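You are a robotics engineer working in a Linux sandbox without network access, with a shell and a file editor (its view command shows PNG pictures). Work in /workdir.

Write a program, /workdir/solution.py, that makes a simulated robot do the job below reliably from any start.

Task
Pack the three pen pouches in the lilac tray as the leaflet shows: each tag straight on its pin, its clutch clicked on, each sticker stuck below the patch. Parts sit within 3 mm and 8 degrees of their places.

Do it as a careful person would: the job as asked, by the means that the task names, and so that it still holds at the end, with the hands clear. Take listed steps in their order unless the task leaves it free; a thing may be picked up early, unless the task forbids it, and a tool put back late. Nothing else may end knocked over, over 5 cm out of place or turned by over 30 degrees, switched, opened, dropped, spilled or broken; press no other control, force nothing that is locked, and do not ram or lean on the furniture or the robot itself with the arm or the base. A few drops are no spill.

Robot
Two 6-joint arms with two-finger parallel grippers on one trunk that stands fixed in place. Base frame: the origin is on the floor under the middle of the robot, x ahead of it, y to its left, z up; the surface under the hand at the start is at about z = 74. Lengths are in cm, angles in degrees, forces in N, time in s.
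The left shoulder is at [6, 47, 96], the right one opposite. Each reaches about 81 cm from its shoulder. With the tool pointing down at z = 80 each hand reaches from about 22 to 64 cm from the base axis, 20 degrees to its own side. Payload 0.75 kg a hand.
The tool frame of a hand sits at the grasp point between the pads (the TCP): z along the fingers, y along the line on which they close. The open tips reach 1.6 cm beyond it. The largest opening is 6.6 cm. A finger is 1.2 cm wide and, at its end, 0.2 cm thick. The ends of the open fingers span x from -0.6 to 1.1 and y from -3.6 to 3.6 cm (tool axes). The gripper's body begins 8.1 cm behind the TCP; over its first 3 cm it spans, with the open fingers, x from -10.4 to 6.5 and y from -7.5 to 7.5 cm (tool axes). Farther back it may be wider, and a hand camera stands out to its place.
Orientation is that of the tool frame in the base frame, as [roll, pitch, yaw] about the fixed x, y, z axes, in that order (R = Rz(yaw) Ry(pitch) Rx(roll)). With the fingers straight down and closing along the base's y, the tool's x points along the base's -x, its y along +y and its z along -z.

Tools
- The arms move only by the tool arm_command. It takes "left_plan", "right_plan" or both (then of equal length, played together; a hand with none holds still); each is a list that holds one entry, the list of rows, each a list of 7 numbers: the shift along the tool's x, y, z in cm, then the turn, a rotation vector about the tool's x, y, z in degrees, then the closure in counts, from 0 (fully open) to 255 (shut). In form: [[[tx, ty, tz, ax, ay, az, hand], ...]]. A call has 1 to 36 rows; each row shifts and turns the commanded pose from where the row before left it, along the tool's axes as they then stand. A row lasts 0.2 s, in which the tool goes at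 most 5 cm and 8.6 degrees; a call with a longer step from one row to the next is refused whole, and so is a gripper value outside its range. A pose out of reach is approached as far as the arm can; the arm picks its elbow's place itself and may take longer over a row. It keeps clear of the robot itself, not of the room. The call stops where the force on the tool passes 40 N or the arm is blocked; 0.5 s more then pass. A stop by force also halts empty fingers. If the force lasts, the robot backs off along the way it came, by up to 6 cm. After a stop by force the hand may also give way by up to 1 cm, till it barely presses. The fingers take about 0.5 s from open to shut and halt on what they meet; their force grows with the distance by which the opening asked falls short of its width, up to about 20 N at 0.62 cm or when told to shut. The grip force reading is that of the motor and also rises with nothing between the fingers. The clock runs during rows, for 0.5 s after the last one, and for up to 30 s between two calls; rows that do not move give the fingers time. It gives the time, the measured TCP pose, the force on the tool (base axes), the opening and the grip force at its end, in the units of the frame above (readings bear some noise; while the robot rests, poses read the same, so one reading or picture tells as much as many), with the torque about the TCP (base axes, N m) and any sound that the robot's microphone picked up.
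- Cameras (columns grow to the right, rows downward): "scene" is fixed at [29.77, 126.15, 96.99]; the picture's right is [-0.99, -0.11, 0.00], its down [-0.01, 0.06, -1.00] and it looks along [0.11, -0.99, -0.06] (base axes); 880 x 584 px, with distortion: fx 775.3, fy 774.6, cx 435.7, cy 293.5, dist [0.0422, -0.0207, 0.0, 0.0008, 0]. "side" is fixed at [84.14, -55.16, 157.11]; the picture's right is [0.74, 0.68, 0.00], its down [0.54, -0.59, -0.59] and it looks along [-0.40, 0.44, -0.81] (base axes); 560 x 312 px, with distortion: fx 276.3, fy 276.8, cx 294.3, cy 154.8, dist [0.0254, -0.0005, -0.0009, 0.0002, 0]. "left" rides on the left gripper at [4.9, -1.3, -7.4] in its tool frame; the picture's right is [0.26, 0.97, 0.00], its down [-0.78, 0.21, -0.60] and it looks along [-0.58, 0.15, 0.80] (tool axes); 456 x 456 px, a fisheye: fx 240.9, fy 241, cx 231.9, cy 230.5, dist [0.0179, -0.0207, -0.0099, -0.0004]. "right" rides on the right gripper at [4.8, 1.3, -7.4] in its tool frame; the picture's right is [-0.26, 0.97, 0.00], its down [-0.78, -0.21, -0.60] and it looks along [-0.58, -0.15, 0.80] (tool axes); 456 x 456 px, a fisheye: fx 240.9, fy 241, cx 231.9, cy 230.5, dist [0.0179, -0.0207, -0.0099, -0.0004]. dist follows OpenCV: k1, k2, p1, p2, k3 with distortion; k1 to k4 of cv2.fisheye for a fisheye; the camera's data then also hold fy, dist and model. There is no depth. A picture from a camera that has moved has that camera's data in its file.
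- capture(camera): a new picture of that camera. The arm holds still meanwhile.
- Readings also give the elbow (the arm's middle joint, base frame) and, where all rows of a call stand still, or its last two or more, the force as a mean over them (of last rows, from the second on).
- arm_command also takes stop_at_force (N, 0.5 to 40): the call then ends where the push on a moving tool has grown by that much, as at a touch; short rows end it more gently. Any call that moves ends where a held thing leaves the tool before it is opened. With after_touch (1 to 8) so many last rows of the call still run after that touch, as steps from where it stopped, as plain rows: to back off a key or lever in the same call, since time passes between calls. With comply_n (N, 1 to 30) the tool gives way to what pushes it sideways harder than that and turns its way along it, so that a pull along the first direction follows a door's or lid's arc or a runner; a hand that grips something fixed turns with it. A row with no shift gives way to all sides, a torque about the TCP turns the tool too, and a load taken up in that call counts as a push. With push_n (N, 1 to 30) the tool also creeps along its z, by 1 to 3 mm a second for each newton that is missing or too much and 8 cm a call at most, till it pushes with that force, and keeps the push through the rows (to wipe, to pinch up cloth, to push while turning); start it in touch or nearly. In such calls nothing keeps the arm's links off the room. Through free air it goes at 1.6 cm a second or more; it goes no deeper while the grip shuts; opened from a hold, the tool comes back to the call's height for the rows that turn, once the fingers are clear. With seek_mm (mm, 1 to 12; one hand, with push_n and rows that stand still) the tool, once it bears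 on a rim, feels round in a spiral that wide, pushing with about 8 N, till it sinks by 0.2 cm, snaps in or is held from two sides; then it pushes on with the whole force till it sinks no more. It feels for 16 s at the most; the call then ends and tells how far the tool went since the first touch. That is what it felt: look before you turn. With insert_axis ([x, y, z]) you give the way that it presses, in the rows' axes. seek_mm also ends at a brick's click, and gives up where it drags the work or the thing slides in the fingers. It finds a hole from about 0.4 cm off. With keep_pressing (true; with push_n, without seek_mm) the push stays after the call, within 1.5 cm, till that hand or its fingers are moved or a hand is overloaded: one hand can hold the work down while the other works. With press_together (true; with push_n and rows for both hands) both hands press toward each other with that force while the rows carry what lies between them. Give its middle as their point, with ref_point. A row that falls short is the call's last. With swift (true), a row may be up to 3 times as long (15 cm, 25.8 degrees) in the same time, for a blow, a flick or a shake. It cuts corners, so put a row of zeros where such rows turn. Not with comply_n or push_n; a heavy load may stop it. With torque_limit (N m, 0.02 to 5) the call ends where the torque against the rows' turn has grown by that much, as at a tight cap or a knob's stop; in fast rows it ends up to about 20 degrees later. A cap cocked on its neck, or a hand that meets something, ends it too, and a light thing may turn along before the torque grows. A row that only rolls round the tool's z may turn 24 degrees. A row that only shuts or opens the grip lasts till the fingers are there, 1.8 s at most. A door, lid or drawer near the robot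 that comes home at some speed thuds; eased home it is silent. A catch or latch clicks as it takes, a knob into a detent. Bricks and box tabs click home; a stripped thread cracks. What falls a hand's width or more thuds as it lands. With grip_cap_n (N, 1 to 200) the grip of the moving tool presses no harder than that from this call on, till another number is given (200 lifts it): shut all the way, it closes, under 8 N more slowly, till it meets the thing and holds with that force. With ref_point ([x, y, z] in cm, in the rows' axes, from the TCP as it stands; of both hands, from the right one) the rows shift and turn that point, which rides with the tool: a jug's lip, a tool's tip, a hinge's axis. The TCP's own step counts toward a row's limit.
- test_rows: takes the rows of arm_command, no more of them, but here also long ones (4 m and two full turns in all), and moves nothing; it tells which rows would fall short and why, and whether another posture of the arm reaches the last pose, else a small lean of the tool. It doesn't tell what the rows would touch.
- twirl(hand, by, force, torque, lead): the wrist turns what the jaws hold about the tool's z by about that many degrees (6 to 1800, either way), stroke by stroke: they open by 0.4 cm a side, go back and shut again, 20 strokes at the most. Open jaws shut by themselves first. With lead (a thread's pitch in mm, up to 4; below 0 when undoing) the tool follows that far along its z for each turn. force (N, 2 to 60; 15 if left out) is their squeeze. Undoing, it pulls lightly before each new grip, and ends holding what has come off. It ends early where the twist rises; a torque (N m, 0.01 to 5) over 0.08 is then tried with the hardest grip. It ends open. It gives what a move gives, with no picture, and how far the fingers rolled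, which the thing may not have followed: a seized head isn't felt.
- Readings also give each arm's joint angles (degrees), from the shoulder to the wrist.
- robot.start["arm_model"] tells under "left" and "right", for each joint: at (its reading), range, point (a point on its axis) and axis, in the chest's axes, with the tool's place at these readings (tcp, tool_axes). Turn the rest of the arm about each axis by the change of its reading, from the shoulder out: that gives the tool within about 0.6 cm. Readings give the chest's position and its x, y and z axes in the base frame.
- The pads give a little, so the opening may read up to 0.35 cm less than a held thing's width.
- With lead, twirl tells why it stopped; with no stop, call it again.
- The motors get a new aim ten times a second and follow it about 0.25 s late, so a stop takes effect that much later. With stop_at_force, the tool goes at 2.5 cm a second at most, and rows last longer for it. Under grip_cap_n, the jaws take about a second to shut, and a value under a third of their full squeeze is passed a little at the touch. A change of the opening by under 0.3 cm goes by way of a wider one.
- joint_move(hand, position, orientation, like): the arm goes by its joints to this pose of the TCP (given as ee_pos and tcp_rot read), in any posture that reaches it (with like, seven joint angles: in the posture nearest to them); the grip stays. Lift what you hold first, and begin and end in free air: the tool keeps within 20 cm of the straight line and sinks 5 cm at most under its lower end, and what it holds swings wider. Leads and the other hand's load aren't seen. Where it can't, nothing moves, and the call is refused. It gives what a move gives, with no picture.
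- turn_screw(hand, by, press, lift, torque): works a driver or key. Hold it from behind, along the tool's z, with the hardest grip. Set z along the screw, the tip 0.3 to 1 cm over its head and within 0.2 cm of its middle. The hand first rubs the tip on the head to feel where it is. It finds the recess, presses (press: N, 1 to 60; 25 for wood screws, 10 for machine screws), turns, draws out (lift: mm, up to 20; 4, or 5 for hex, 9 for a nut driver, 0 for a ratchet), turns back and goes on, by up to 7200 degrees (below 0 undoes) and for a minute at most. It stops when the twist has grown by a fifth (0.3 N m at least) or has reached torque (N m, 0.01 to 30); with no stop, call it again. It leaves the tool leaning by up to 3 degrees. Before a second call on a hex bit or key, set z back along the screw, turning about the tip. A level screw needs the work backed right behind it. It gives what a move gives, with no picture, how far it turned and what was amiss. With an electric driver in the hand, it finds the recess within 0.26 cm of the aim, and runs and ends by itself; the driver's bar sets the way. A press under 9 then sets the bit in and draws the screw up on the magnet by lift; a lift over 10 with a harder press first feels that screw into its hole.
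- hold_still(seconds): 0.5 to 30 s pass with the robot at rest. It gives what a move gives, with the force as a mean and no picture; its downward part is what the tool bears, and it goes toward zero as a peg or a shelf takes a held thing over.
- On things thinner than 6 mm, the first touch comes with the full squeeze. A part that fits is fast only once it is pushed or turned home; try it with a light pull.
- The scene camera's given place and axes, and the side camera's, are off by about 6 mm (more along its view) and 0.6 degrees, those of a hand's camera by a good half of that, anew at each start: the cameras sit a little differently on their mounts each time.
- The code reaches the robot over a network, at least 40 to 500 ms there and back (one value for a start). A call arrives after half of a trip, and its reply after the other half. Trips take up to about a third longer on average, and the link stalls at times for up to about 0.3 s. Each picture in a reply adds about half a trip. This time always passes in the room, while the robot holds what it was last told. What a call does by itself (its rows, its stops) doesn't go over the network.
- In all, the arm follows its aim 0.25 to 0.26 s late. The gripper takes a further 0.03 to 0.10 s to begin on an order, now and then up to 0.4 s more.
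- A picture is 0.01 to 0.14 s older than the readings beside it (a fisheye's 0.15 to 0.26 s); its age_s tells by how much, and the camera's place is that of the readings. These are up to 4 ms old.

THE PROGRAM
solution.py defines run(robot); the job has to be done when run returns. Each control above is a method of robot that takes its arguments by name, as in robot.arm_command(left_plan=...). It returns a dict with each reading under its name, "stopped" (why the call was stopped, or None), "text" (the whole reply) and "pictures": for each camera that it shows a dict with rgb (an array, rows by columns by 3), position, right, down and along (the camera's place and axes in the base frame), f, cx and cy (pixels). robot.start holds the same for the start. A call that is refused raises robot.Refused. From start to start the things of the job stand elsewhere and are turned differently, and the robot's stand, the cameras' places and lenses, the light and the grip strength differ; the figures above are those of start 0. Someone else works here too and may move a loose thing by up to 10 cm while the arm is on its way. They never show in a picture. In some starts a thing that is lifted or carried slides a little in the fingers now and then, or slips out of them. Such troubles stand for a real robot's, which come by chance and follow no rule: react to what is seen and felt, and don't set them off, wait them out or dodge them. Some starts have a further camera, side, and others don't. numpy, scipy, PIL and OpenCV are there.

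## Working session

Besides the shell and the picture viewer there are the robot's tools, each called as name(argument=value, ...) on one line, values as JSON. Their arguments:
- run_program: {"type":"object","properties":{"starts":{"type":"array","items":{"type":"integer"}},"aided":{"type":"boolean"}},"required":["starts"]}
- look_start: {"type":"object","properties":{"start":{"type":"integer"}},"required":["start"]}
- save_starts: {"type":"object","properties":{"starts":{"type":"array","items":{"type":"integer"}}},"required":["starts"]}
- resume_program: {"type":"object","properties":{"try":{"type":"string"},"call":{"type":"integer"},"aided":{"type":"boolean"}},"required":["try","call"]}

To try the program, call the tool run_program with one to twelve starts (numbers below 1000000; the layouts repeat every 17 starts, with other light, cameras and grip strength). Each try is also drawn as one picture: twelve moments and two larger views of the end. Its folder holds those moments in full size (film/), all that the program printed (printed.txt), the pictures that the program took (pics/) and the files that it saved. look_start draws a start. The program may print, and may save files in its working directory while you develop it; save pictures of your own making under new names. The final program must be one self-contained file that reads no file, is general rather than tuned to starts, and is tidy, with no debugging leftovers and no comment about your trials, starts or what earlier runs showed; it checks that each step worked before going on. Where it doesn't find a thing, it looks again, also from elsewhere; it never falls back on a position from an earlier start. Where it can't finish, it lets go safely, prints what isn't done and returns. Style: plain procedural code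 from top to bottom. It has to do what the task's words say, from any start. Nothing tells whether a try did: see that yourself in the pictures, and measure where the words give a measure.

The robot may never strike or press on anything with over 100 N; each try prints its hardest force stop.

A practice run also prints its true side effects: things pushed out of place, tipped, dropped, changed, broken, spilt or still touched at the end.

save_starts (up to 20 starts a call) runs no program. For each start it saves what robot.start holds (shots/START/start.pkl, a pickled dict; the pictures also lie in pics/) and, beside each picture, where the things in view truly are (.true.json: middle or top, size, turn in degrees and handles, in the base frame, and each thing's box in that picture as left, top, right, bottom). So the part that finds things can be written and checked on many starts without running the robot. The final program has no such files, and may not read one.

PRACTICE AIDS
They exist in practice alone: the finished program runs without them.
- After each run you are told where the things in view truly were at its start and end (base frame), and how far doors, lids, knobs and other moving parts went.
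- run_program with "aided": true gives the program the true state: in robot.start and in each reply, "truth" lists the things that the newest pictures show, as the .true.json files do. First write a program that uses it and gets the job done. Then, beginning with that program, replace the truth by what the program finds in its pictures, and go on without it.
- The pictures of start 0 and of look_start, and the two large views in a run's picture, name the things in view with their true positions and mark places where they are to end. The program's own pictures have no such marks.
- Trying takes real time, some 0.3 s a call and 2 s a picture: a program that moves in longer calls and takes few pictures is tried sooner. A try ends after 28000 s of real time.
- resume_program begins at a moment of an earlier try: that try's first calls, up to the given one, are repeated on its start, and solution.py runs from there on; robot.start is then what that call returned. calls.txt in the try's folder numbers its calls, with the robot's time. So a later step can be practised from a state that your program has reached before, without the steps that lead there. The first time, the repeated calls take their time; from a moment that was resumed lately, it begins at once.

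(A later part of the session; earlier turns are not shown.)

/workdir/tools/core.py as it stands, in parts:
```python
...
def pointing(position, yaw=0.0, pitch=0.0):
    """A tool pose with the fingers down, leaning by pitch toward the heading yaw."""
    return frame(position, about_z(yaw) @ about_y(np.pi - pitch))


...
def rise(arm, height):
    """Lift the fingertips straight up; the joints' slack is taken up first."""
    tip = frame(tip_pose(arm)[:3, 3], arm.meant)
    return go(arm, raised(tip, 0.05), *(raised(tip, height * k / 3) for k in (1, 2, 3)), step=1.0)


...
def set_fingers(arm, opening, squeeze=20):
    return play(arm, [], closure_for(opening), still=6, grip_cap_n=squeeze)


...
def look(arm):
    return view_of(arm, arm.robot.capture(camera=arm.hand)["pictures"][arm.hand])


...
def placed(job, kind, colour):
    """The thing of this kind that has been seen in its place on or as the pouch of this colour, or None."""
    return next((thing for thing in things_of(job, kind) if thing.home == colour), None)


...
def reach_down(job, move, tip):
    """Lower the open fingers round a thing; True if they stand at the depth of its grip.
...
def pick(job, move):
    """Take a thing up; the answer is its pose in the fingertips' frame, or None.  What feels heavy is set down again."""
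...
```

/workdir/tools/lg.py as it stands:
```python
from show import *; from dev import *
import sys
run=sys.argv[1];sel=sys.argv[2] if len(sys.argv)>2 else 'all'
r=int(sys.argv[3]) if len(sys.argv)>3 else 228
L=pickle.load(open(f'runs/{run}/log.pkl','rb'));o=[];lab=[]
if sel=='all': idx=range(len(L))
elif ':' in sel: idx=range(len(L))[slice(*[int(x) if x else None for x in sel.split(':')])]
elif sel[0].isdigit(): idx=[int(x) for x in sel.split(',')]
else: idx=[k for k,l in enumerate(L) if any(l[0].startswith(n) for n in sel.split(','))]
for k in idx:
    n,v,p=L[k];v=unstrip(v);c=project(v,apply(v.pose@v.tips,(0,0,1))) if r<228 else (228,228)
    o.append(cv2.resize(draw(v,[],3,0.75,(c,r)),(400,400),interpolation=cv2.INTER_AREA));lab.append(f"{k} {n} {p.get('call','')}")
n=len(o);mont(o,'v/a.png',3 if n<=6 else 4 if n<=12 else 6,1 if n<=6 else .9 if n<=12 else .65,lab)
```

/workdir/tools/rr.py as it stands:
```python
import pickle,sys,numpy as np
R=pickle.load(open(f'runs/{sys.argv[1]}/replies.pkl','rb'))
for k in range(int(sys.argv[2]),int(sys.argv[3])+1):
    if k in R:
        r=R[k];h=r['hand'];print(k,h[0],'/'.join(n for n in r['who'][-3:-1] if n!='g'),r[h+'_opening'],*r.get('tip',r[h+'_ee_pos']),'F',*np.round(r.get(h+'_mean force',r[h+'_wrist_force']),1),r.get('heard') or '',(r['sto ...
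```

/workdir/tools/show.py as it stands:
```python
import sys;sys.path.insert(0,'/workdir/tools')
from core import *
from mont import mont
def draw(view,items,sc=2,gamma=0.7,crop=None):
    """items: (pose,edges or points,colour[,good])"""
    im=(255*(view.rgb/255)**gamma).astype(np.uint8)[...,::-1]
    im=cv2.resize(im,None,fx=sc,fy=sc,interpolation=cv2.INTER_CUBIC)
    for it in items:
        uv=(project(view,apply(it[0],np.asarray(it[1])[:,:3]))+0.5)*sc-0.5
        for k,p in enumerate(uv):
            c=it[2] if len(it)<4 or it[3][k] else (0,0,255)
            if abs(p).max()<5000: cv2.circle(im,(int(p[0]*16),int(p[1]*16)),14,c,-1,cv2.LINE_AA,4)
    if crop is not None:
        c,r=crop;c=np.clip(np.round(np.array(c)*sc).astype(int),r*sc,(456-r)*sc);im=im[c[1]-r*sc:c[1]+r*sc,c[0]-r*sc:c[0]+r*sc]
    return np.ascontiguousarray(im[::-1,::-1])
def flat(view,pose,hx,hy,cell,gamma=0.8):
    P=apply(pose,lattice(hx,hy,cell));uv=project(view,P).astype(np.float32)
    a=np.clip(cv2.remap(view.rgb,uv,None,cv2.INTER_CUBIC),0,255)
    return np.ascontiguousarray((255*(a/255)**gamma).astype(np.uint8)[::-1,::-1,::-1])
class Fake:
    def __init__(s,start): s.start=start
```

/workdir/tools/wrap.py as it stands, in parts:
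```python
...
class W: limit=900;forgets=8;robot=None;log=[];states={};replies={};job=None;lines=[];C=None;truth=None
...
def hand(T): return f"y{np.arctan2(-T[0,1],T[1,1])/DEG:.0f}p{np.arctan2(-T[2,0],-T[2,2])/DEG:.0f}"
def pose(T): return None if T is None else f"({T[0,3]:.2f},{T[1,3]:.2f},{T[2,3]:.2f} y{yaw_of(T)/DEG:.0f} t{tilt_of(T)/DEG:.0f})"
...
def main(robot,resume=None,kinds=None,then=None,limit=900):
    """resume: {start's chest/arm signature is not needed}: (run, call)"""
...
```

```bash
cd /workdir/tools; cat > t53.py <<'EOF'
# sticker placements: radial/lateral drift by phase
import pickle,sys,re,glob,numpy as np
for d in sorted(glob.glob('../runs/05[356]_*')):
    R=pickle.load(open(d+'/replies.pkl','rb'));lines=open(d+'/trace.txt').read().split('\n');kind=None
    for i,l in enumerate(lines):
        w=l.split()
        if len(w)>3 and w[1]=='MOVE': kind=w[2];mv=w
        if len(w)>3 and w[1]=='lowered' and w[2]=='True' and kind==sys.argv[1] and mv[-2][0] in 'br':
            n=int(w[0]);h=int([x for x in lines[:i] if ' home ' in x][-1].split()[0]);r=R[n];hand=r['hand']
            q=r[hand+'_joint angles'];a=np.radians(q[0]*(1 if hand=='right' else -1));rad=np.array([np.cos(a),np.sin(a),0]);lat=np.array([-rad[1],rad[0],0])
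            res=np.array([float(x) for x in re.findall(r'-?\d+\.?\d*',l.split('[')[1])]);goal=R[n]['tip']-res
            ch=next((x for x in lines[i:] if 'CHECK' in x),None)
            if ch is None: continue
            e=np.array([float(x) for x in re.findall(r'-?\d+\.?\d*',ch.split('(')[1])][:3])
            ks=[k for k in range(h,n+3) if k in R]
            if q[3]<float(sys.argv[2]):
              print(d[-3:],n,hand[0],f'el{q[3]:.0f}',mv[-1],' '.join(f"{(R[k]['tip']-goal)@rad*100:.0f}/{(R[k]['tip']-goal)[2]*100:.0f}" for k in ks[:-1]),f"| lat {res@lat*100:.0f} {(R[ks[-2]]['tip']-goal)@lat*100:.0f} rise {(R[ks[-1]]['tip']-goal)@lat*100:.0f} | err r{e@rad*100:.0f} l{e@lat*100:.0f}")
EOF
python t53.py sticker 200 | sort -k4.3n | cut -c1-150 | awk 'NR<=32 || NR%4==0'
```

```text
204 382 r el68 y-0p5 -2/114 -0/75 0/53 2/26 1/5 2/5 3/4 3/-5 | lat -6 -8 rise -8 | err r-9 l-4
204 425 r el90 y-1p5 2/97 6/65 6/33 4/27 0/8 -1/-1 3/-2 8/-14 | lat -2 -6 rise -4 | err r-20 l-6
204 465 r el105 y-0p5 -1/111 2/65 4/29 1/14 7/1 8/-1 12/-2 19/-21 | lat -11 -10 rise -8 | err r3 l-7
205 458 r el56 y-0p5 8/111 10/65 13/45 9/21 10/0 11/0 14/0 18/-18 | lat -5 -6 rise -3 | err r7 l-3
205 499 r el79 y-0p5 2/112 -0/69 -2/38 4/20 1/2 4/0 6/0 10/4 | lat 1 1 rise 6 | err r-2 l4
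205 538 r el95 y-0p5 3/87 5/44 4/32 3/5 5/1 9/0 1/3 | lat -6 -6 rise -9 | err r1 l-10
206 480 r el46 y21p25 2/103 10/91 7/34 11/27 10/12 6/-5 12/-6 26/-5 30/-6 26/-3 | lat -7 -12 rise -41 | err r-9 l-4
206 524 r el50 y1p10 -4/103 -4/59 -3/39 -5/15 1/12 3/11 12/11 17/10 15/16 | lat -25 -18 rise -21 | err r0 l-25
206 571 r el50 y11p10 7/115 4/76 11/51 8/29 6/1 12/-2 13/-2 14/-2 5/0 | lat -2 5 rise -14 | err r16 l-0
207 389 r el44 y31p20 1/73 8/63 13/57 9/33 18/24 14/-2 15/-4 27/-3 34/-4 37/-6 45/-4 | lat -11 -17 rise -13 | err r9 l-4
207 434 r el54 y2p10 6/106 -1/48 6/45 10/29 10/10 12/9 15/9 21/9 | lat -6 -11 rise -10 | err r15 l3
207 482 r el55 y2p-10 1/113 3/88 1/45 -3/18 -1/-3 -0/-5 1/-4 -0/-11 | lat -3 -9 rise -4 | err r-1 l-2
208 522 r el46 y29p30 2/97 5/68 3/28 1/1 2/-3 13/-1 22/-3 26/-2 28/-4 37/-4 | lat -18 -35 rise -58 | err r24 l-24
208 572 l el54 y-10p10 -0/113 5/95 8/54 10/33 11/10 9/2 12/2 14/1 27/2 | lat 0 -2 rise -8 | err r6 l-6
208 620 r el47 y-0p15 0/69 10/67 13/41 12/13 12/1 13/-13 18/-15 21/-16 23/-29 | lat -8 -19 rise -37 | err r5 l10
208 665 r el65 y-0p5 -2/116 -7/87 -10/37 -2/23 -10/2 -11/-5 -9/-5 -6/-6 -1/-20 | lat 3 1 rise -19 | err r-1 l17
209 426 r el41 y40p25 -5/91 -5/56 -4/40 -5/19 -1/1 2/1 8/1 17/1 30/1 | lat 1 7 rise -13 | err r4 l-7
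209 472 r el50 y-0p15 -5/89 -5/41 -4/36 -5/13 4/4 4/1 17/2 20/1 21/2 | lat -13 -15 rise -35 | err r23 l-5
209 509 r el71 y-0p5 -3/96 -6/63 -6/39 -14/0 -4/-2 -3/-2 0/-2 4/-19 | lat -2 -7 rise -18 | err r-3 l0
210 408 r el75 y-0p5 -1/111 -9/60 -5/32 -5/9 -4/-3 4/-4 10/-6 6/-16 | lat -0 -0 rise -1 | err r-4 l-3
210 450 r el93 y-0p5 2/106 -2/62 -8/30 -5/11 -5/1 -4/-1 -0/-2 5/-10 | lat -6 -7 rise -36 | err r1 l-3
210 491 r el106 y1p5 -1/86 1/45 3/27 3/7 6/0 11/-2 13/-15 | lat -9 -7 rise -17 | err r1 l-18
211 430 r el55 y0p5 -0/106 0/83 -2/38 -4/21 -13/-9 -8/-11 -3/-12 7/-15 | lat -9 -22 rise -34 | err r-19 l-7
211 472 r el81 y-0p5 -9/112 -6/70 -2/40 -4/20 -4/3 -4/-2 1/-5 8/-11 | lat -2 -6 rise -16 | err r-2 l-5
212 386 r el52 y30p25 6/107 7/64 8/36 7/13 6/6 11/-10 16/-11 20/-11 23/-11 31/-9 | lat -11 -6 rise -10 | err r15 l13
212 428 r el49 y0p5 2/96 8/74 -5/26 5/21 5/10 10/-6 11/-6 16/-10 21/-8 | lat -7 -9 rise -2 | err r12 l-5
212 467 r el75 y-0p5 -1/105 6/64 6/45 4/20 8/8 11/7 13/7 20/8 | lat -9 -7 rise -2 | err r-5 l-16
213 407 r el84 y-0p5 4/106 2/69 2/27 4/5 4/-6 5/-7 7/-8 8/-5 | lat -6 -5 rise -7 | err r3 l-0
213 449 r el101 y-0p5 7/116 10/82 3/42 4/26 4/2 6/-8 10/-12 14/-24 | lat -4 -12 rise -33 | err r2 l-3
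213 488 r el114 y0p5 1/100 2/66 1/30 2/14 4/-4 9/-5 14/-18 | lat -5 -8 rise -39 | err r3 l-4
214 409 r el106 y0p5 -5/117 -2/76 -2/48 0/30 -9/13 -7/10 -9/13 | lat 1 -1 rise -19 | err r-6 l10
214 447 r el117 y-0p5 -2/100 -1/61 -2/39 -5/15 -3/-2 -1/-4 0/-2 | lat -4 -4 rise -18 | err r-9 l-18
215 540 r el50 y0p20 2/106 7/62 6/49 0/20 -1/0 3/0 5/-1 -4/-4 | lat 0 3 rise -16 | err r-3 l-4
216 506 r el97 y-0p5 3/105 3/62 1/33 1/10 2/-2 7/-4 11/-6 4/-4 | lat 1 -2 rise -34 | err r5 l4
218 386 r el58 y-1p5 6/101 7/56 3/32 4/15 -1/3 1/2 9/0 15/-10 | lat -4 -2 rise -0 | err r0 l-8
219 480 r el72 y1p5 6/85 4/53 11/36 11/21 12/0 14/0 17/-1 25/-4 | lat -4 -12 rise -18 | err r13 l-3
220 392 r el90 y-0p5 2/110 7/82 2/42 1/11 4/-5 7/-6 14/-2 | lat -2 1 rise -12 | err r3 l-3
221 446 r el104 y-0p5 -2/109 -7/58 -3/41 -5/23 -3/4 -0/-2 3/-2 8/-14 | lat -5 -7 rise -1 | err r-5 l-5
223 413 r el44 y50p40 1/92 0/45 -6/3 -3/-6 10/5 13/-5 15/-4 23/-6 28/-5 34/-4 45/1 | lat -4 -6 rise -14 | err r13 l-6
223 602 r el47 y-0p10 9/100 15/79 12/36 15/13 16/0 17/-2 21/-2 28/3 | lat -3 -1 rise -10 | err r27 l10
224 448 r el75 y-0p5 -5/104 -1/59 -2/41 -6/16 -1/8 -1/2 1/2 6/-1 | lat -5 -7 rise -1 | err r-5 l2
225 618 r el64 y0p5 -0/101 8/79 8/39 1/8 8/5 9/4 14/2 21/-8 | lat -1 -1 rise -4 | err r-6 l-20
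```

```bash
cd /workdir/tools; cat > t54.py <<'EOF'
# descents after home_in: radial/lateral drift
import pickle,sys,re,glob,numpy as np
rows=[]
for d in sorted(glob.glob(sys.argv[2] if len(sys.argv)>2 else '../runs/05[356]_*')):
    R=pickle.load(open(d+'/replies.pkl','rb'));lines=open(d+'/trace.txt').read().split('\n');kind=None
    for i,l in enumerate(lines):
        w=l.split()
        if len(w)>3 and w[1]=='MOVE': kind=w[2];mv=w
        if len(w)>3 and w[1]=='lowered' and kind==sys.argv[1] and mv[-2][0] in 'br':
            n=int(w[0]);hl=[x for x in lines[:i] if ' home ' in x][-1];h=int(hl.split()[0])
            if n not in R or 'False' in hl or h not in R: continue
            r=R[n];hand=r['hand']
            q=r[hand+'_joint angles'];a=np.radians(q[0]*(1 if hand=='right' else -1));rad=np.array([np.cos(a),np.sin(a),0]);lat=np.array([-rad[1],rad[0],0])
            res=np.array([float(x) for x in re.findall(r'-?\d+\.?\d*',l.split('[')[1])]);goal=R[n]['tip']-res
            ks=[k for k in range(h,n+1) if k in R];P=np.array([R[k]['tip']-goal for k in ks])
            lim={'clutch':0.95,'tag':0.15,'sticker':0.1,'pouch':0.2}[kind];k=np.argmax(P[:,2]<lim) if (P[:,2]<lim).any() else -1
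            rows.append((q[3],w[2]=='True',P[0]@rad,P[0]@lat,P[k]@rad,P[k]@lat,P[-1]@rad,P[-1]@lat,len(ks)))
rows=np.array(rows)
for lo,hi in((0,50),(50,60),(60,80),(80,180)):
    s=rows[(rows[:,0]>=lo)&(rows[:,0]<hi)]
    if len(s): print(sys.argv[1],f'elbow {lo}-{hi} n{len(s)} ok{s[:,1].mean():.2f}',' '.join(f'{n} {s[:,k].mean()*100:.0f}±{s[:,k].std()*100:.0f}' for k,n in zip(range(2,8),('hover r','l','| touch r','l','| end r','l'))),f'steps {s[:,8].mean():.1f}')
EOF
for k in pouch tag clutch sticker; do python t54.py $k; done
```

```text
pouch elbow 0-50 n27 ok0.96 hover r -2±6 l 1±5 | touch r 7±8 l -3±5 | end r 8±8 l -3±5 steps 6.7
pouch elbow 50-60 n6 ok1.00 hover r -4±6 l 3±6 | touch r 0±7 l -4±5 | end r 2±5 l -4±5 steps 6.7
pouch elbow 60-80 n13 ok1.00 hover r 1±5 l -1±4 | touch r -1±6 l -6±5 | end r -0±6 l -6±6 steps 6.3
pouch elbow 80-180 n32 ok0.94 hover r -1±6 l 1±4 | touch r 1±9 l -2±4 | end r 2±9 l -3±4 steps 6.1
clutch elbow 0-50 n38 ok0.53 hover r 1±9 l 1±5 | touch r 2±10 l -3±5 | end r 25±20 l -8±8 steps 10.7
clutch elbow 50-60 n49 ok0.45 hover r 1±8 l -0±6 | touch r 4±10 l -6±6 | end r 28±24 l -11±8 steps 10.7
clutch elbow 60-80 n23 ok0.87 hover r -1±5 l 1±4 | touch r -2±9 l -4±3 | end r 10±11 l -8±3 steps 9.0
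clutch elbow 80-180 n5 ok1.00 hover r -1±4 l 1±3 | touch r 1±7 l -0±3 | end r 4±11 l -4±4 steps 7.2
sticker elbow 0-50 n13 ok1.00 hover r 1±4 l 2±4 | touch r 5±9 l -4±4 | end r 21±9 l -6±6 steps 8.5
sticker elbow 50-60 n19 ok1.00 hover r 2±5 l 1±4 | touch r 3±11 l -5±6 | end r 12±9 l -7±7 steps 7.6
sticker elbow 60-80 n16 ok1.00 hover r 0±4 l 1±5 | touch r 0±6 l -2±4 | end r 7±7 l -4±4 steps 7.0
sticker elbow 80-180 n24 ok1.00 hover r 1±4 l 1±3 | touch r 1±5 l -3±3 | end r 6±6 l -4±3 steps 6.5Traceback (most recent call last):
  File "/workdir/tools/t54.py", line 20, in <module>
    s=rows[(rows[:,0]>=lo)&(rows[:,0]<hi)]
            ~~~~^^^^^
IndexError: too many indices for array: array is 1-dimensional, but 2 were indexed
```

```bash
cd /workdir; grep -E "MOVE|CHECK" runs/056_start215/trace.txt | awk '$1>=468' | cut -c1-130 | head -4; cat > solution.py <<'EOF'
import sys; sys.path.insert(0,'/workdir/tools')
import wrap
from wrap import *
import re
CALL=int([l.split()[0] for l in open('/workdir/runs/056_start215/trace.txt') if ' MOVE ' in l and int(l.split()[0])>468][0])
def test(job):
    p=placed(job,POUCH,'black');arm=job.arms['left'];grip=pointing((0,0,-1.4),0,-10*DEG)
    things=[t for t in job.things if t.home=='black' and t is not p];job.things=[t for t in job.things if not any(t is e for e in things)]
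    m=SimpleNamespace(thing=p,arm=arm,grip=grip,start=p.pose)
    print('held',core.pick(job,m) is not None)
    core.rise(arm,6);base=np.array([-6,18,16.])
    for pitch in (-10,30,75,88):
        core.go(arm,pointing(base,-10*DEG,pitch*DEG));v=core.look(arm)
        print(pitch,[(t['name'][:9],np.round(t['centre'],1).tolist(),t['tilt']) for t in W.truth if t['centre'][2]>82 and 'leaf' not in t['name']])
def run(robot): wrap.main(robot,resume=('056_start215',CALL),then=test,limit=900)
EOF
python -c "
print([l.split()[0] for l in open('/workdir/runs/056_start215/trace.txt') if ' MOVE ' in l and int(l.split()[0])>468][0])"
```

```text
468  CHECK v70 sticker black False (0.40,-0.32,-0.02 y1 t0) T(-4.6,7.7,2.1 y1 t0)
468 MOVE sticker left 1 (-4.61,7.68,2.32 y1 t0) y-9p15 > black y-10p15
514  CHECK v74 sticker black True (-0.14,0.04,-0.09 y-1 t0) T(-5.0,7.7,2.1 y-1 t0)
514 MOVE sticker right 1 (-0.53,-33.81,-0.64 y-0 t0) y-0p20 > blue y0p20
514
```

resume_program(try="056_start215", call=514, aided=true)

```text
start 215: the program ran to its end; ended at 1354 s after 14 calls; force stops 0; side effects: none; picture: runs/057_start215/film.png
truly, at the start (base frame, cm): black pen pouch middle [52.1, 24.0, 77.0], turned -88.0 degrees; small hang tag middle [45.9, -21.5, 76.2], turned -87.0 degrees; domed sticker middle [45.9, -36.1, 76.3], turned -90.0 degrees; blue pen pouch middle [52.5, 15.5, 77.0], turned -91.0 degrees; small hang tag middle [52.5, -21.5, 76.2], turned -94.0 degrees; domed sticker middle [52.5, -36.1, 76.3], turned -90.0 degrees; red pen pouch middle [44.6, 32.6, 77.0], turned 80.0 degrees; small hang tag middle [59.1, -21.5, 76.2], turned -88.0 degrees; domed sticker middle [59.1, -36.1, 76.3], turned -90.0 degrees; pin clutch middle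 [54.4, -45.4, 74.6], turned -69.0 degrees; pin clutch middle [36.3, -6.8, 74.6], turned 44.0 degrees; pin clutch middle [68.2, -31.5, 74.6], turned -132.0 degrees; green work board middle [52.5, -2.5, 75.0], turned -90.0 degrees; lilac packing tray middle [53.3, -2.5, 75.7], turned -90.0 degrees
truly, at the end (base frame, cm): black pen pouch middle [53.6, 5.2, 77.4], turned -90.0 degrees; small hang tag middle [58.4, -10.7, 78.6], turned -88.0 degrees; domed sticker middle [45.9, -36.1, 76.3], turned -90.0 degrees; blue pen pouch middle [53.6, -2.8, 77.4], turned -90.0 degrees; small hang tag middle [58.5, 5.2, 78.6], turned -94.0 degrees; domed sticker middle [52.5, -36.1, 76.3], turned -90.0 degrees; red pen pouch middle [53.4, -10.7, 77.4], turned -90.0 degrees; small hang tag middle [58.6, -2.7, 78.6], turned -89.0 degrees; domed sticker middle [48.3, 5.2, 78.6], turned -91.0 degrees; pin clutch middle [59.7, -10.7, 79.3], turned -38.0 degrees; pin clutch middle [59.9, 5.2, 79.3], turned 59.0 degrees; pin clutch middle [59.8, -2.7, 79.3], turned -72.0 degrees; lilac packing tray middle [53.5, -2.7, 75.7], turned -90.0 degrees; green work board middle [52.5, -2.5, 75.0], turned -90.0 degrees; green cord spool middle [57.0, 16.5, 54.8], turned -90.0 degrees; black cord spool middle [57.0, 25.0, 54.8], turned -90.0 degrees
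held False
-10 []
30 []
75 []
88 []
calls 528 views 6 real 25 cpu 3 home 6
```

```bash
cd /workdir; cut -c1-150 runs/057_start215/trace.txt | head -5; python - <<'EOF'
s=open('/workdir/solution.py').read()
s=s.replace("print('held',core.pick(job,m) is not None)","core.set_fingers(arm,6.6);print(core.reach_down(job,m,p.pose@grip));core.set_fingers(arm,0);print(arm.opening);core.rise(arm,2.5)")
open('/workdir/solution.py','w').write(s)
EOF
```

```text
519  FORGET pouch
519  seen v1 False (0.28,7.73,2.01 y-0 t0) T(0.3,7.7,0.9 y0 t0)
519  picked None 6.61
```

resume_program(try="056_start215", call=514, aided=true)

```text
start 215: the program ran to its end; ended at 1363 s after 15 calls; force stops 0; side effects: none; picture: runs/058_start215/film.png
truly, at the start (base frame, cm): black pen pouch middle [52.1, 24.0, 77.0], turned -88.0 degrees; small hang tag middle [45.9, -21.5, 76.2], turned -87.0 degrees; domed sticker middle [45.9, -36.1, 76.3], turned -90.0 degrees; blue pen pouch middle [52.5, 15.5, 77.0], turned -91.0 degrees; small hang tag middle [52.5, -21.5, 76.2], turned -94.0 degrees; domed sticker middle [52.5, -36.1, 76.3], turned -90.0 degrees; red pen pouch middle [44.6, 32.6, 77.0], turned 80.0 degrees; small hang tag middle [59.1, -21.5, 76.2], turned -88.0 degrees; domed sticker middle [59.1, -36.1, 76.3], turned -90.0 degrees; pin clutch middle [54.4, -45.4, 74.6], turned -69.0 degrees; pin clutch middle [36.3, -6.8, 74.6], turned 44.0 degrees; pin clutch middle [68.2, -31.5, 74.6], turned -132.0 degrees; green work board middle [52.5, -2.5, 75.0], turned -90.0 degrees; lilac packing tray middle [53.3, -2.5, 75.7], turned -90.0 degrees
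truly, at the end (base frame, cm): black pen pouch middle [53.6, 5.1, 77.4], turned -90.0 degrees; small hang tag middle [58.4, -10.7, 78.6], turned -88.0 degrees; domed sticker middle [45.9, -36.1, 76.3], turned -90.0 degrees; blue pen pouch middle [53.6, -2.8, 77.4], turned -90.0 degrees; small hang tag middle [58.6, 5.4, 78.6], turned -102.0 degrees; domed sticker middle [52.5, -36.1, 76.3], turned -90.0 degrees; red pen pouch middle [53.5, -10.7, 77.4], turned -90.0 degrees; small hang tag middle [58.6, -2.8, 78.6], turned -89.0 degrees; domed sticker middle [48.3, 5.2, 78.6], turned -91.0 degrees; pin clutch middle [59.7, -10.7, 79.3], turned -38.0 degrees; pin clutch middle [59.8, 5.1, 79.3], turned 59.0 degrees; pin clutch middle [59.9, -2.8, 79.3], turned -72.0 degrees; lilac packing tray middle [53.5, -2.7, 75.7], turned -90.0 degrees; green work board middle [52.5, -2.5, 75.0], turned -90.0 degrees; green cord spool middle [57.0, 16.5, 54.8], turned -90.0 degrees; black cord spool middle [57.0, 25.0, 54.8], turned -90.0 degrees
False
0.0
-10 []
30 []
75 []
88 []
calls 529 views 4 real 26 cpu 1 home 7
```

```bash
cd /workdir; cut -c1-150 runs/058_start215/trace.txt | head; python tools/rr.py 058_start215 514 530 | cut -c1-150; python tools/rr.py 056_start215 512 515 | cut -c1-150; python tools/lg.py 057_start215 0,1
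```

```text
518  home False [-5.44  4.49  0.65] 2c drag 5.0
518  reached False [-5.44  4.49  1.65] F 9.2
515 l main/test 6.62 -4.49 7.55 5.55 F 0.1 -0.2 2.8  
516 l travel/go 6.62 -5.71 12.08 2.53 F -16.6 12.0 1.8  
517 l home_in 6.53 -5.23 12.29 2.33 F -14.8 12.4 9.1  
518 l home_in/sink_to 6.49 -5.16 12.22 2.27 F -5.3 6.3 14.2  
519 l main/test 0.0 -5.43 12.03 0.91 F -6.0 4.3 5.8  
520 l rise/go 0.0 -5.59 12.44 3.28 F 9.5 -7.0 -4.5  
521 l rise/go 0.0 -5.93 12.68 9.71 F 18.7 -13.6 -0.6  
522 l test/go 0.0 -6.1 18.07 15.77 F 17.5 -12.0 1.2  
524 l test/go 0.0 -6.14 18.1 16.34 F 10.1 -7.3 -0.3  
526 l test/go 0.0 -6.18 17.9 15.58 F 1.7 -0.7 3.6  
528 l test/go 0.0 -5.99 18.01 16.0 F 2.4 -1.4 3.7  
512 l carry_out/press_down 4.19 -4.59 7.51 4.95 F -0.0 0.2 -5.0  
513 l travel/go 4.19 -4.48 7.49 5.64 F 1.0 -1.6 3.1  
515 l travel/go 4.19 -25.63 49.13 22.43 F 5.8 -1.4 0.8  
```

View /workdir/v/a.png

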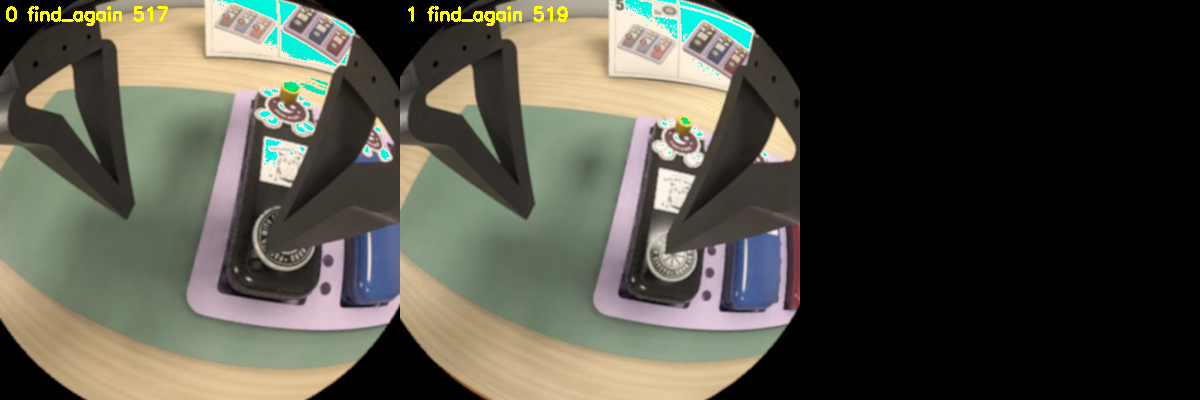

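```bash
cd /workdir; wc -l src/*.py tools/core.py; cat src/00_head.py src/10_frames.py src/20_arm.py src/30_motion.py
```

```text
    21 src/00_head.py
    86 src/10_frames.py
   135 src/20_arm.py
   135 src/30_motion.py
    87 src/40_camera.py
    95 src/45_edges.py
    54 src/48_fingers.py
   165 src/49_room.py
   109 src/50_tray.py
   309 src/60_things.py
    50 src/70_kinds.py
   164 src/75_scene.py
   170 src/80_plan.py
   352 src/85_handle.py
  1932 tools/core.py
  3864 total
"""Pack three pen pouches in the tray, then give each its tag, its clutch and its sticker.

Lengths are in cm and angles in radians.  The world frame is the tray's frame as first seen:
its origin is the middle of the tray's top, x points away from the robot and z up.  Each arm's
true pose is learnt from its hand camera's views of the tray, and every grasp and placement is
aimed from close pictures and checked afterwards.
"""
from contextlib import suppress
from itertools import product
from types import SimpleNamespace

import cv2
import numpy as np
from scipy.optimize import least_squares
from scipy.spatial.transform import Rotation

DEG = np.pi / 180
HANDS = ("right", "left")
ORIGIN = np.zeros(3)


# ---------------------------------------------------------------- frames

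def frame(position=(0, 0, 0), rotation=None):
    pose = np.eye(4)
    pose[:3, 3] = position
    if rotation is not None:
        pose[:3, :3] = rotation
    return pose


def about_x(angle):
    c, s = np.cos(angle), np.sin(angle)
    return np.array([[1, 0, 0], [0, c, -s], [0, s, c]])


def about_y(angle):
    c, s = np.cos(angle), np.sin(angle)
    return np.array([[c, 0, s], [0, 1, 0], [-s, 0, c]])


def about_z(angle):
    c, s = np.cos(angle), np.sin(angle)
    return np.array([[c, -s, 0], [s, c, 0], [0, 0, 1]])


def twist(six):
    """The pose for a shift and a rotation vector."""
    return frame(six[:3], cv2.Rodrigues(np.array(six[3:6], float))[0])


def turn_between(a, b):
    """The rotation vector, in world axes, that takes pose a to pose b."""
    return Rotation.from_matrix(b[:3, :3] @ a[:3, :3].T).as_rotvec()


def inverse(pose):
    return frame(-pose[:3, :3].T @ pose[:3, 3], pose[:3, :3].T)


def apply(pose, points):
    return np.asarray(points, float) @ pose[:3, :3].T + pose[:3, 3]


def shifted(pose, shift):
    return frame(pose[:3, 3] + shift, pose[:3, :3])


def raised(pose, height):
    return shifted(pose, (0, 0, height))


def level(position, yaw=0.0):
    return frame(position, about_z(yaw))


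def yaw_of(pose):
    return np.arctan2(pose[1, 0], pose[0, 0])


def tilt_of(pose):
    return np.arccos(np.clip(pose[2, 2], -1, 1))


def wrapped(angle):
    return (angle + np.pi) % (2 * np.pi) - np.pi


def pointing(position, yaw=0.0, pitch=0.0):
    """A tool pose with the fingers down, leaning by pitch toward the heading yaw."""
    return frame(position, about_z(yaw) @ about_y(np.pi - pitch))


def backed(pose, distance):
    """A tool pose drawn back along its fingers."""
    return pose @ frame((0, 0, -distance))


def six_of(pose):
    return np.r_[pose[:3, 3], cv2.Rodrigues(pose[:3, :3])[0].ravel()]


def apart(a, b):
    """How far two poses lie from each other, seen from above."""
    return np.hypot(*(a[:2, 3] - b[:2, 3]))


# ---------------------------------------------------------------- arm model

JOINTS = [0, 1, 3, 4, 5, 6]
FINGERTIP = (0.35, 0, 1.6)            # the point between the ends of the fingers, from the TCP
# Spread of an arm's unknowns: joint zeros; sag of shoulder, elbow and wrist; camera mount; base.
ERROR_SPREAD = np.r_[np.array([1.5, 1.0, 1.0, 4.0, 4.0, 2.0, 0.4, 0.3, 0.2]) * DEG,
                     0.5, 0.5, 0.8, [0.6 * DEG] * 3, [2.5] * 3, [0.4 * DEG, 0.4 * DEG, 2 * DEG]]
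MOUNT, BASE = slice(9, 15), slice(15, 21)
# How far a joint's command leads the joint when it moves down and when it moves up.
SLACK = np.array([[-0.28, -1.55, -0.3, -0.1, -0.3, -0.2], [0.28, 0.15, 0.45, 0.1, -0.1, 0.2]]) * DEG
SLACK_DOUBT = np.array([0.3, 1.5, 1.0, 0.4, 0.4, 0.4]) * DEG
TIGHTEST = np.array([180, 180, 151, 180, 180, 180]) * DEG   # bent any more, the elbow brings the hand against its own arm
STRAIGHTEST = 16 * DEG                                    # bent any less, the elbow locks
TRAY_GUESS = np.array([46, -12, 76.5])                    # where, in the base frame, the search for the tray begins


def new_arm(robot, hand):
    start = robot.start
    model = start["arm_model"][hand]
    points = np.array(model["point"])[JOINTS]
    at = np.array(model["at"])[JOINTS] * DEG
    upper = points[2] - points[1]
    arm = SimpleNamespace(
        robot=robot, hand=hand, side=np.sign(model["axis"][0][2]),
        shoulder=points[1] + start["chest position"], upper=np.linalg.norm(upper),
        bend=np.arctan2(np.hypot(*upper[:2]), upper[2]) - at[1],
        fore=np.linalg.norm(points[4] - points[2]), wrist=np.linalg.norm(model["tcp"] - points[4]),
        limits=np.array(model["range"])[JOINTS].T * DEG, slack=SLACK.copy(), closure=0, drag=4.0, load=[], heard="",
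        errors=np.zeros(len(ERROR_SPREAD)), base=frame(-TRAY_GUESS), sightings=[], fingers_seen=False)
    take_readings(arm, start)
    arm.aim = arm.q.copy()
    arm.mount = inverse(forward(arm, arm.q)) @ stated_camera(start["pictures"][hand])
    arm.tips = inverse(arm.mount) @ frame(FINGERTIP)
    arm.meant = tip_pose(arm)[:3, :3]
    arm.view = view_of(arm, start["pictures"][hand])
    return arm


def forward(arm, q):
    """The TCP's pose in the base frame for the joint angles q."""
    swing = about_z(arm.side * q[0])
    a, b = q[1] + arm.bend, q[1] + q[2]
    wrist = arm.shoulder + swing @ (arm.upper * np.sin(a) + arm.fore * np.sin(b), 0,
                                    arm.upper * np.cos(a) + arm.fore * np.cos(b))
    axes = swing @ about_y(b) @ about_z(arm.side * q[3]) @ about_y(q[4]) @ about_z(arm.side * q[5])
    return frame(wrist + arm.wrist * axes[:, 2], axes)


def backward(arm, pose):
    """The joint angles for TCP poses in the base frame, or for the nearest ones within reach."""
    x, y, z = np.moveaxis(pose[..., :3, 3] - arm.wrist * pose[..., :3, 2] - arm.shoulder, -1, 0)
    span = np.clip(np.sqrt(x * x + y * y + z * z), 5, (arm.upper + arm.fore) * np.cos(STRAIGHTEST / 2))
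    swing, lean = np.arctan2(y, x), np.arctan2(np.hypot(x, y), z)
    upper = lean - np.arccos((arm.upper ** 2 + span ** 2 - arm.fore ** 2) / (2 * arm.upper * span)) - arm.bend
    fore = lean + np.arccos((arm.fore ** 2 + span ** 2 - arm.upper ** 2) / (2 * arm.fore * span))
    east, north, up = np.moveaxis(pose[..., :3, :3], (-2, -1), (0, 1))
    ahead, aside = np.cos(swing) * east + np.sin(swing) * north, np.cos(swing) * north - np.sin(swing) * east
    across, along = np.cos(fore) * ahead - np.sin(fore) * up, np.sin(fore) * ahead + np.cos(fore) * up
    return np.stack([arm.side * swing, upper, fore - upper, arm.side * np.arctan2(aside[2], across[2]),
                     np.arccos(np.clip(along[2], -1, 1)), arm.side * np.arctan2(along[1], -along[0])], axis=-1)


def jacobian(arm, q):
    pose = forward(arm, q)
    columns = []
    for step in np.eye(6) * 1e-5:
        near = forward(arm, q + step)
        spin = near[:3, :3] @ pose[:3, :3].T
        columns.append(np.r_[near[:3, 3] - pose[:3, 3], spin[2, 1], spin[0, 2], spin[1, 0]] / 1e-5)
    return np.array(columns).T


def sharpened(arm, q, read, turn_error):
    """Blend rounded joint angles with a finer reading of the TCP's pose."""
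    pose = forward(arm, q)
    weight = np.repeat([1 / 0.012, 1 / turn_error], 3)
    slope = jacobian(arm, q) * weight[:, None]
    miss = np.r_[read[:3, 3] - pose[:3, 3], turn_between(pose, read)] * weight
    return q + np.linalg.solve(slope.T @ slope + np.eye(6) / 0.001 ** 2, slope.T @ miss)


def take_readings(arm, reply):
    axes = Rotation.from_euler("xyz", reply[arm.hand + "_tcp_rot"], degrees=True).as_matrix()
    arm.q = sharpened(arm, np.array(reply[arm.hand + "_joint angles"])[JOINTS] * DEG,
                      frame(reply[arm.hand + "_ee_pos"], axes), 0.001)
    arm.opening = reply[arm.hand + "_opening"]
    arm.force = np.array(reply.get(arm.hand + "_mean force", reply[arm.hand + "_wrist_force"]))
    arm.heard += str(reply.get("heard") or "")
    arm.reply = reply


def joint_errors(arm, q, errors):
    """What has to be added to the read joint angles to get the true ones."""
    upper, fore, roll, nod = q[..., 1] + arm.bend, q[..., 1] + q[..., 2], arm.side * q[..., 3], q[..., 4]
    sag = errors[8] + 0.25 * DEG
    return errors[:6] + np.stack([0 * nod, errors[6] * (np.sin(upper) + 0.6 * np.sin(fore) - 1.3), errors[7] * (np.sin(fore) - 1),
                                  -sag * arm.side * np.sin(fore) * np.sin(roll) * np.sin(nod),
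                                  sag * (np.cos(fore) * np.sin(nod) + np.sin(fore) * np.cos(roll) * np.cos(nod)), 0 * nod], axis=-1)


def camera_pose(arm, q=None, errors=None):
    """The hand camera's true pose in the world."""
    q = arm.q if q is None else q
    errors = arm.errors if errors is None else errors
    return (twist(errors[BASE]) @ arm.base @ forward(arm, q + joint_errors(arm, q, errors))
            @ arm.mount @ twist(errors[MOUNT]))


def tip_pose(arm, q=None):
    """The true pose, in the world, of the point between the fingertips."""
    return camera_pose(arm, q) @ arm.tips


def joints_for(arm, tip):
    """The joint readings at which the fingertips are at this world pose."""
    q = backward(arm, inverse(twist(arm.errors[BASE]) @ arm.base) @ tip
                 @ inverse(arm.mount @ twist(arm.errors[MOUNT]) @ arm.tips))
    return q - joint_errors(arm, q - arm.errors[:6], arm.errors)


def strain(arm, tip):
    """A cost for reaching poses: it grows toward a stretched elbow and the joints' stops, and is endless beyond."""
    q = joints_for(arm, tip)
    room = 2.5 * np.minimum(q - arm.limits[0], np.minimum(arm.limits[1], TIGHTEST) - q).min(axis=-1)
    ease = np.minimum(room, np.minimum(q[..., 2] - arm.bend - 14 * DEG, 2 * q[..., 4] - 20 * DEG)) / DEG
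    twisted = (q[..., 3] / (90 * DEG)) ** 2 + (q[..., 5] / (140 * DEG)) ** 2
    return np.where(ease < 5, np.inf, (np.maximum(0, 26 - ease) / 12) ** 2 + twisted)


def heading(arm, place):
    """The direction from the arm's shoulder to a place."""
    x, y, _ = place - apply(arm.base, arm.shoulder)
    return np.arctan2(y, x)


# ---------------------------------------------------------------- motion

def play(arm, aims, closure=None, still=2, **options):
    """Lead the arm through joint commands, one row each, and read where it has come to rest."""
    closures = np.broadcast_to(arm.closure if closure is None else closure, len(aims) + still)
    rows, pose = [], forward(arm, arm.aim)
    for aim in aims:
        following = forward(arm, aim)
        step = inverse(pose) @ following
        rows.append([*step[:3, 3], *Rotation.from_matrix(step[:3, :3]).as_rotvec(degrees=True)])
        pose = following
    rows = np.column_stack([rows + [[0] * 6] * still, closures]).astype(float).tolist()
    for first in range(0, len(rows), 36):
        reply = arm.robot.arm_command(**{arm.hand + "_plan": [rows[first:first + 36]]}, **options)
        take_readings(arm, reply)
        stopped = reply["stopped"] or any("out of reach" in name for name in reply)
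        if stopped:
            break
    arm.closure = closures[-1]
    if stopped:
        arm.aim = arm.q.copy()
    elif len(aims):
        arm.aim = np.array(aims[-1])
    return not stopped


def in_rows(arm, corners, step):
    """Cut a path through joint space into rows no longer than step, with a soft start and stop."""
    path = np.vstack([corners[:1]] + [np.linspace(a, b, 7)[1:] for a, b in zip(corners[:-1], corners[1:])])
    poses = [forward(arm, q) for q in path]
    needs = [max(np.linalg.norm(b[:3, 3] - a[:3, 3]) / step, np.linalg.norm(turn_between(a, b)) / (7 * DEG),
                 np.abs(change[:3]).max() / (1.5 * step * DEG), np.abs(change).max() / (9 * DEG)) + 1e-6
             for a, b, change in zip(poses[:-1], poses[1:], np.diff(path, axis=0))]
    marks = np.r_[0, np.cumsum(needs)]
    count = int(marks[-1]) + 4
    speeds = np.minimum(1, (np.minimum(np.arange(count), np.arange(count)[::-1]) + 0.5) / 3)
    reached = np.cumsum(speeds) / speeds.sum() * marks[-1]
    return list(np.stack([np.interp(reached, marks, column) for column in path.T], axis=1))


def learn_slack(arm, before):
    """A joint that has just moved shows where that edge of its slack lies.

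    A lead far outside the usual slack means that the robot's command isn't where it was taken to be.
    """
    lead = np.clip(arm.aim - arm.q, SLACK[0] - SLACK_DOUBT, SLACK[1] + SLACK_DOUBT)
    moved, width = arm.q - before, SLACK[1] - SLACK[0]
    low = np.clip(arm.slack[0], lead - width, lead)
    low = np.where(moved > 0.1 * DEG, lead - width, np.where(moved < -0.1 * DEG, lead, low))
    arm.aim, arm.slack = arm.q + lead, np.array([low, low + width])


def follow(arm, path, step=3.0):
    """Move through joint positions, with each joint's slack taken up."""
    corners, before, q = [arm.aim], arm.q, arm.q
    for following in np.clip(path, arm.limits[0] + 0.5 * DEG, arm.limits[1] - 0.5 * DEG):
        before, q = q, following
        corners.append(q + np.where(q > before, arm.slack[1], arm.slack[0]))
    arrived = play(arm, in_rows(arm, corners, step))
    if arrived:
        learn_slack(arm, np.where((arm.q - before) * (q - before) > 0, before, arm.q))
    return arrived


def go(arm, *tips, step=3.0):
    arm.meant = tips[-1][:3, :3]
    return follow(arm, [joints_for(arm, tip) for tip in tips], step)


def rise(arm, height):
    """Lift the fingertips straight up; the joints' slack is taken up first."""
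    tip = frame(tip_pose(arm)[:3, 3], arm.meant)
    return go(arm, raised(tip, 0.05), *(raised(tip, height * k / 3) for k in (1, 2, 3)), step=1.0)


def slide(arm, *shifts, still=2):
    """Shift the commanded pose without turning it; small turns would jolt the wrist."""
    pose, aims = forward(arm, arm.aim), []
    for shift in shifts:
        count = max(1, round(np.linalg.norm(shift) / 0.4))
        aims += [backward(arm, shifted(pose, np.multiply(shift, (k + 1) / count))) for k in range(count)]
        pose = shifted(pose, shift)
    return play(arm, aims, still=still)


def place_of(arm, point=ORIGIN):
    """Where a point that rides with the fingertips is."""
    return apply(tip_pose(arm), point)


def sink_to(arm, height, point=ORIGIN, push=4.0, step=0.6, within=0.12, still=2):
    """Lower a point that rides with the fingertips to a height; False if it meets something or stalls first."""
    lefts = [np.inf] * 10
    for _ in range(40):
        lefts.append(place_of(arm, point)[2] - height)
        if lefts[-1] < within:
            return True
        before = arm.q
        if (lefts[-11] - lefts[-1] < 0.25 or not slide(arm, (0, 0, -np.clip(0.85 * lefts[-1], 0.2, step)), still=still)
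                or arm.force[2] > arm.drag + push):
            break
        if arm.force[2] < arm.drag + 0.7:
            learn_slack(arm, before)
    return False


def home_in(arm, goal, point=ORIGIN, tolerance=0.15, tries=7):
    """Bring a point that rides with the fingertips onto a goal in free air, from above.

    The joints stick, so a small miss can't be corrected in place: the hand draws back and comes in
    again the same way, with its command shifted by what was missed.  On the way down it feels how
    much of the force reading is the joints' own drag.
    """
    aside = about_z(heading(arm, goal))[:, 1]
    for attempt in range(tries):
        shift = (goal - place_of(arm, point)) * (1 if attempt < 2 else 0.6) + (0, 0, 0.15)
        if not slide(arm, (0, 0, shift[2] + 2), shift * (1, 1, 0) + 0.9 * aside, -0.9 * aside - (0, 0, 0.8), (0, 0, -1.2)):
            return False
        arm.drag = np.clip(arm.force[2], arm.drag if attempt else 2, 5)
        if not sink_to(arm, goal[2], point, within=0.3):
            return False
        miss = goal - place_of(arm, point)
        if np.hypot(*miss[:2]) < tolerance + 0.012 * attempt and miss[2] < 0.25:
            break
    return np.hypot(*miss[:2]) < tolerance + 0.15


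def closure_for(opening):
    return np.clip(np.round(255 * (1 - opening / FULL_OPENING)), 0, 255)


def set_fingers(arm, opening, squeeze=20):
    return play(arm, [], closure_for(opening), still=6, grip_cap_n=squeeze)
```

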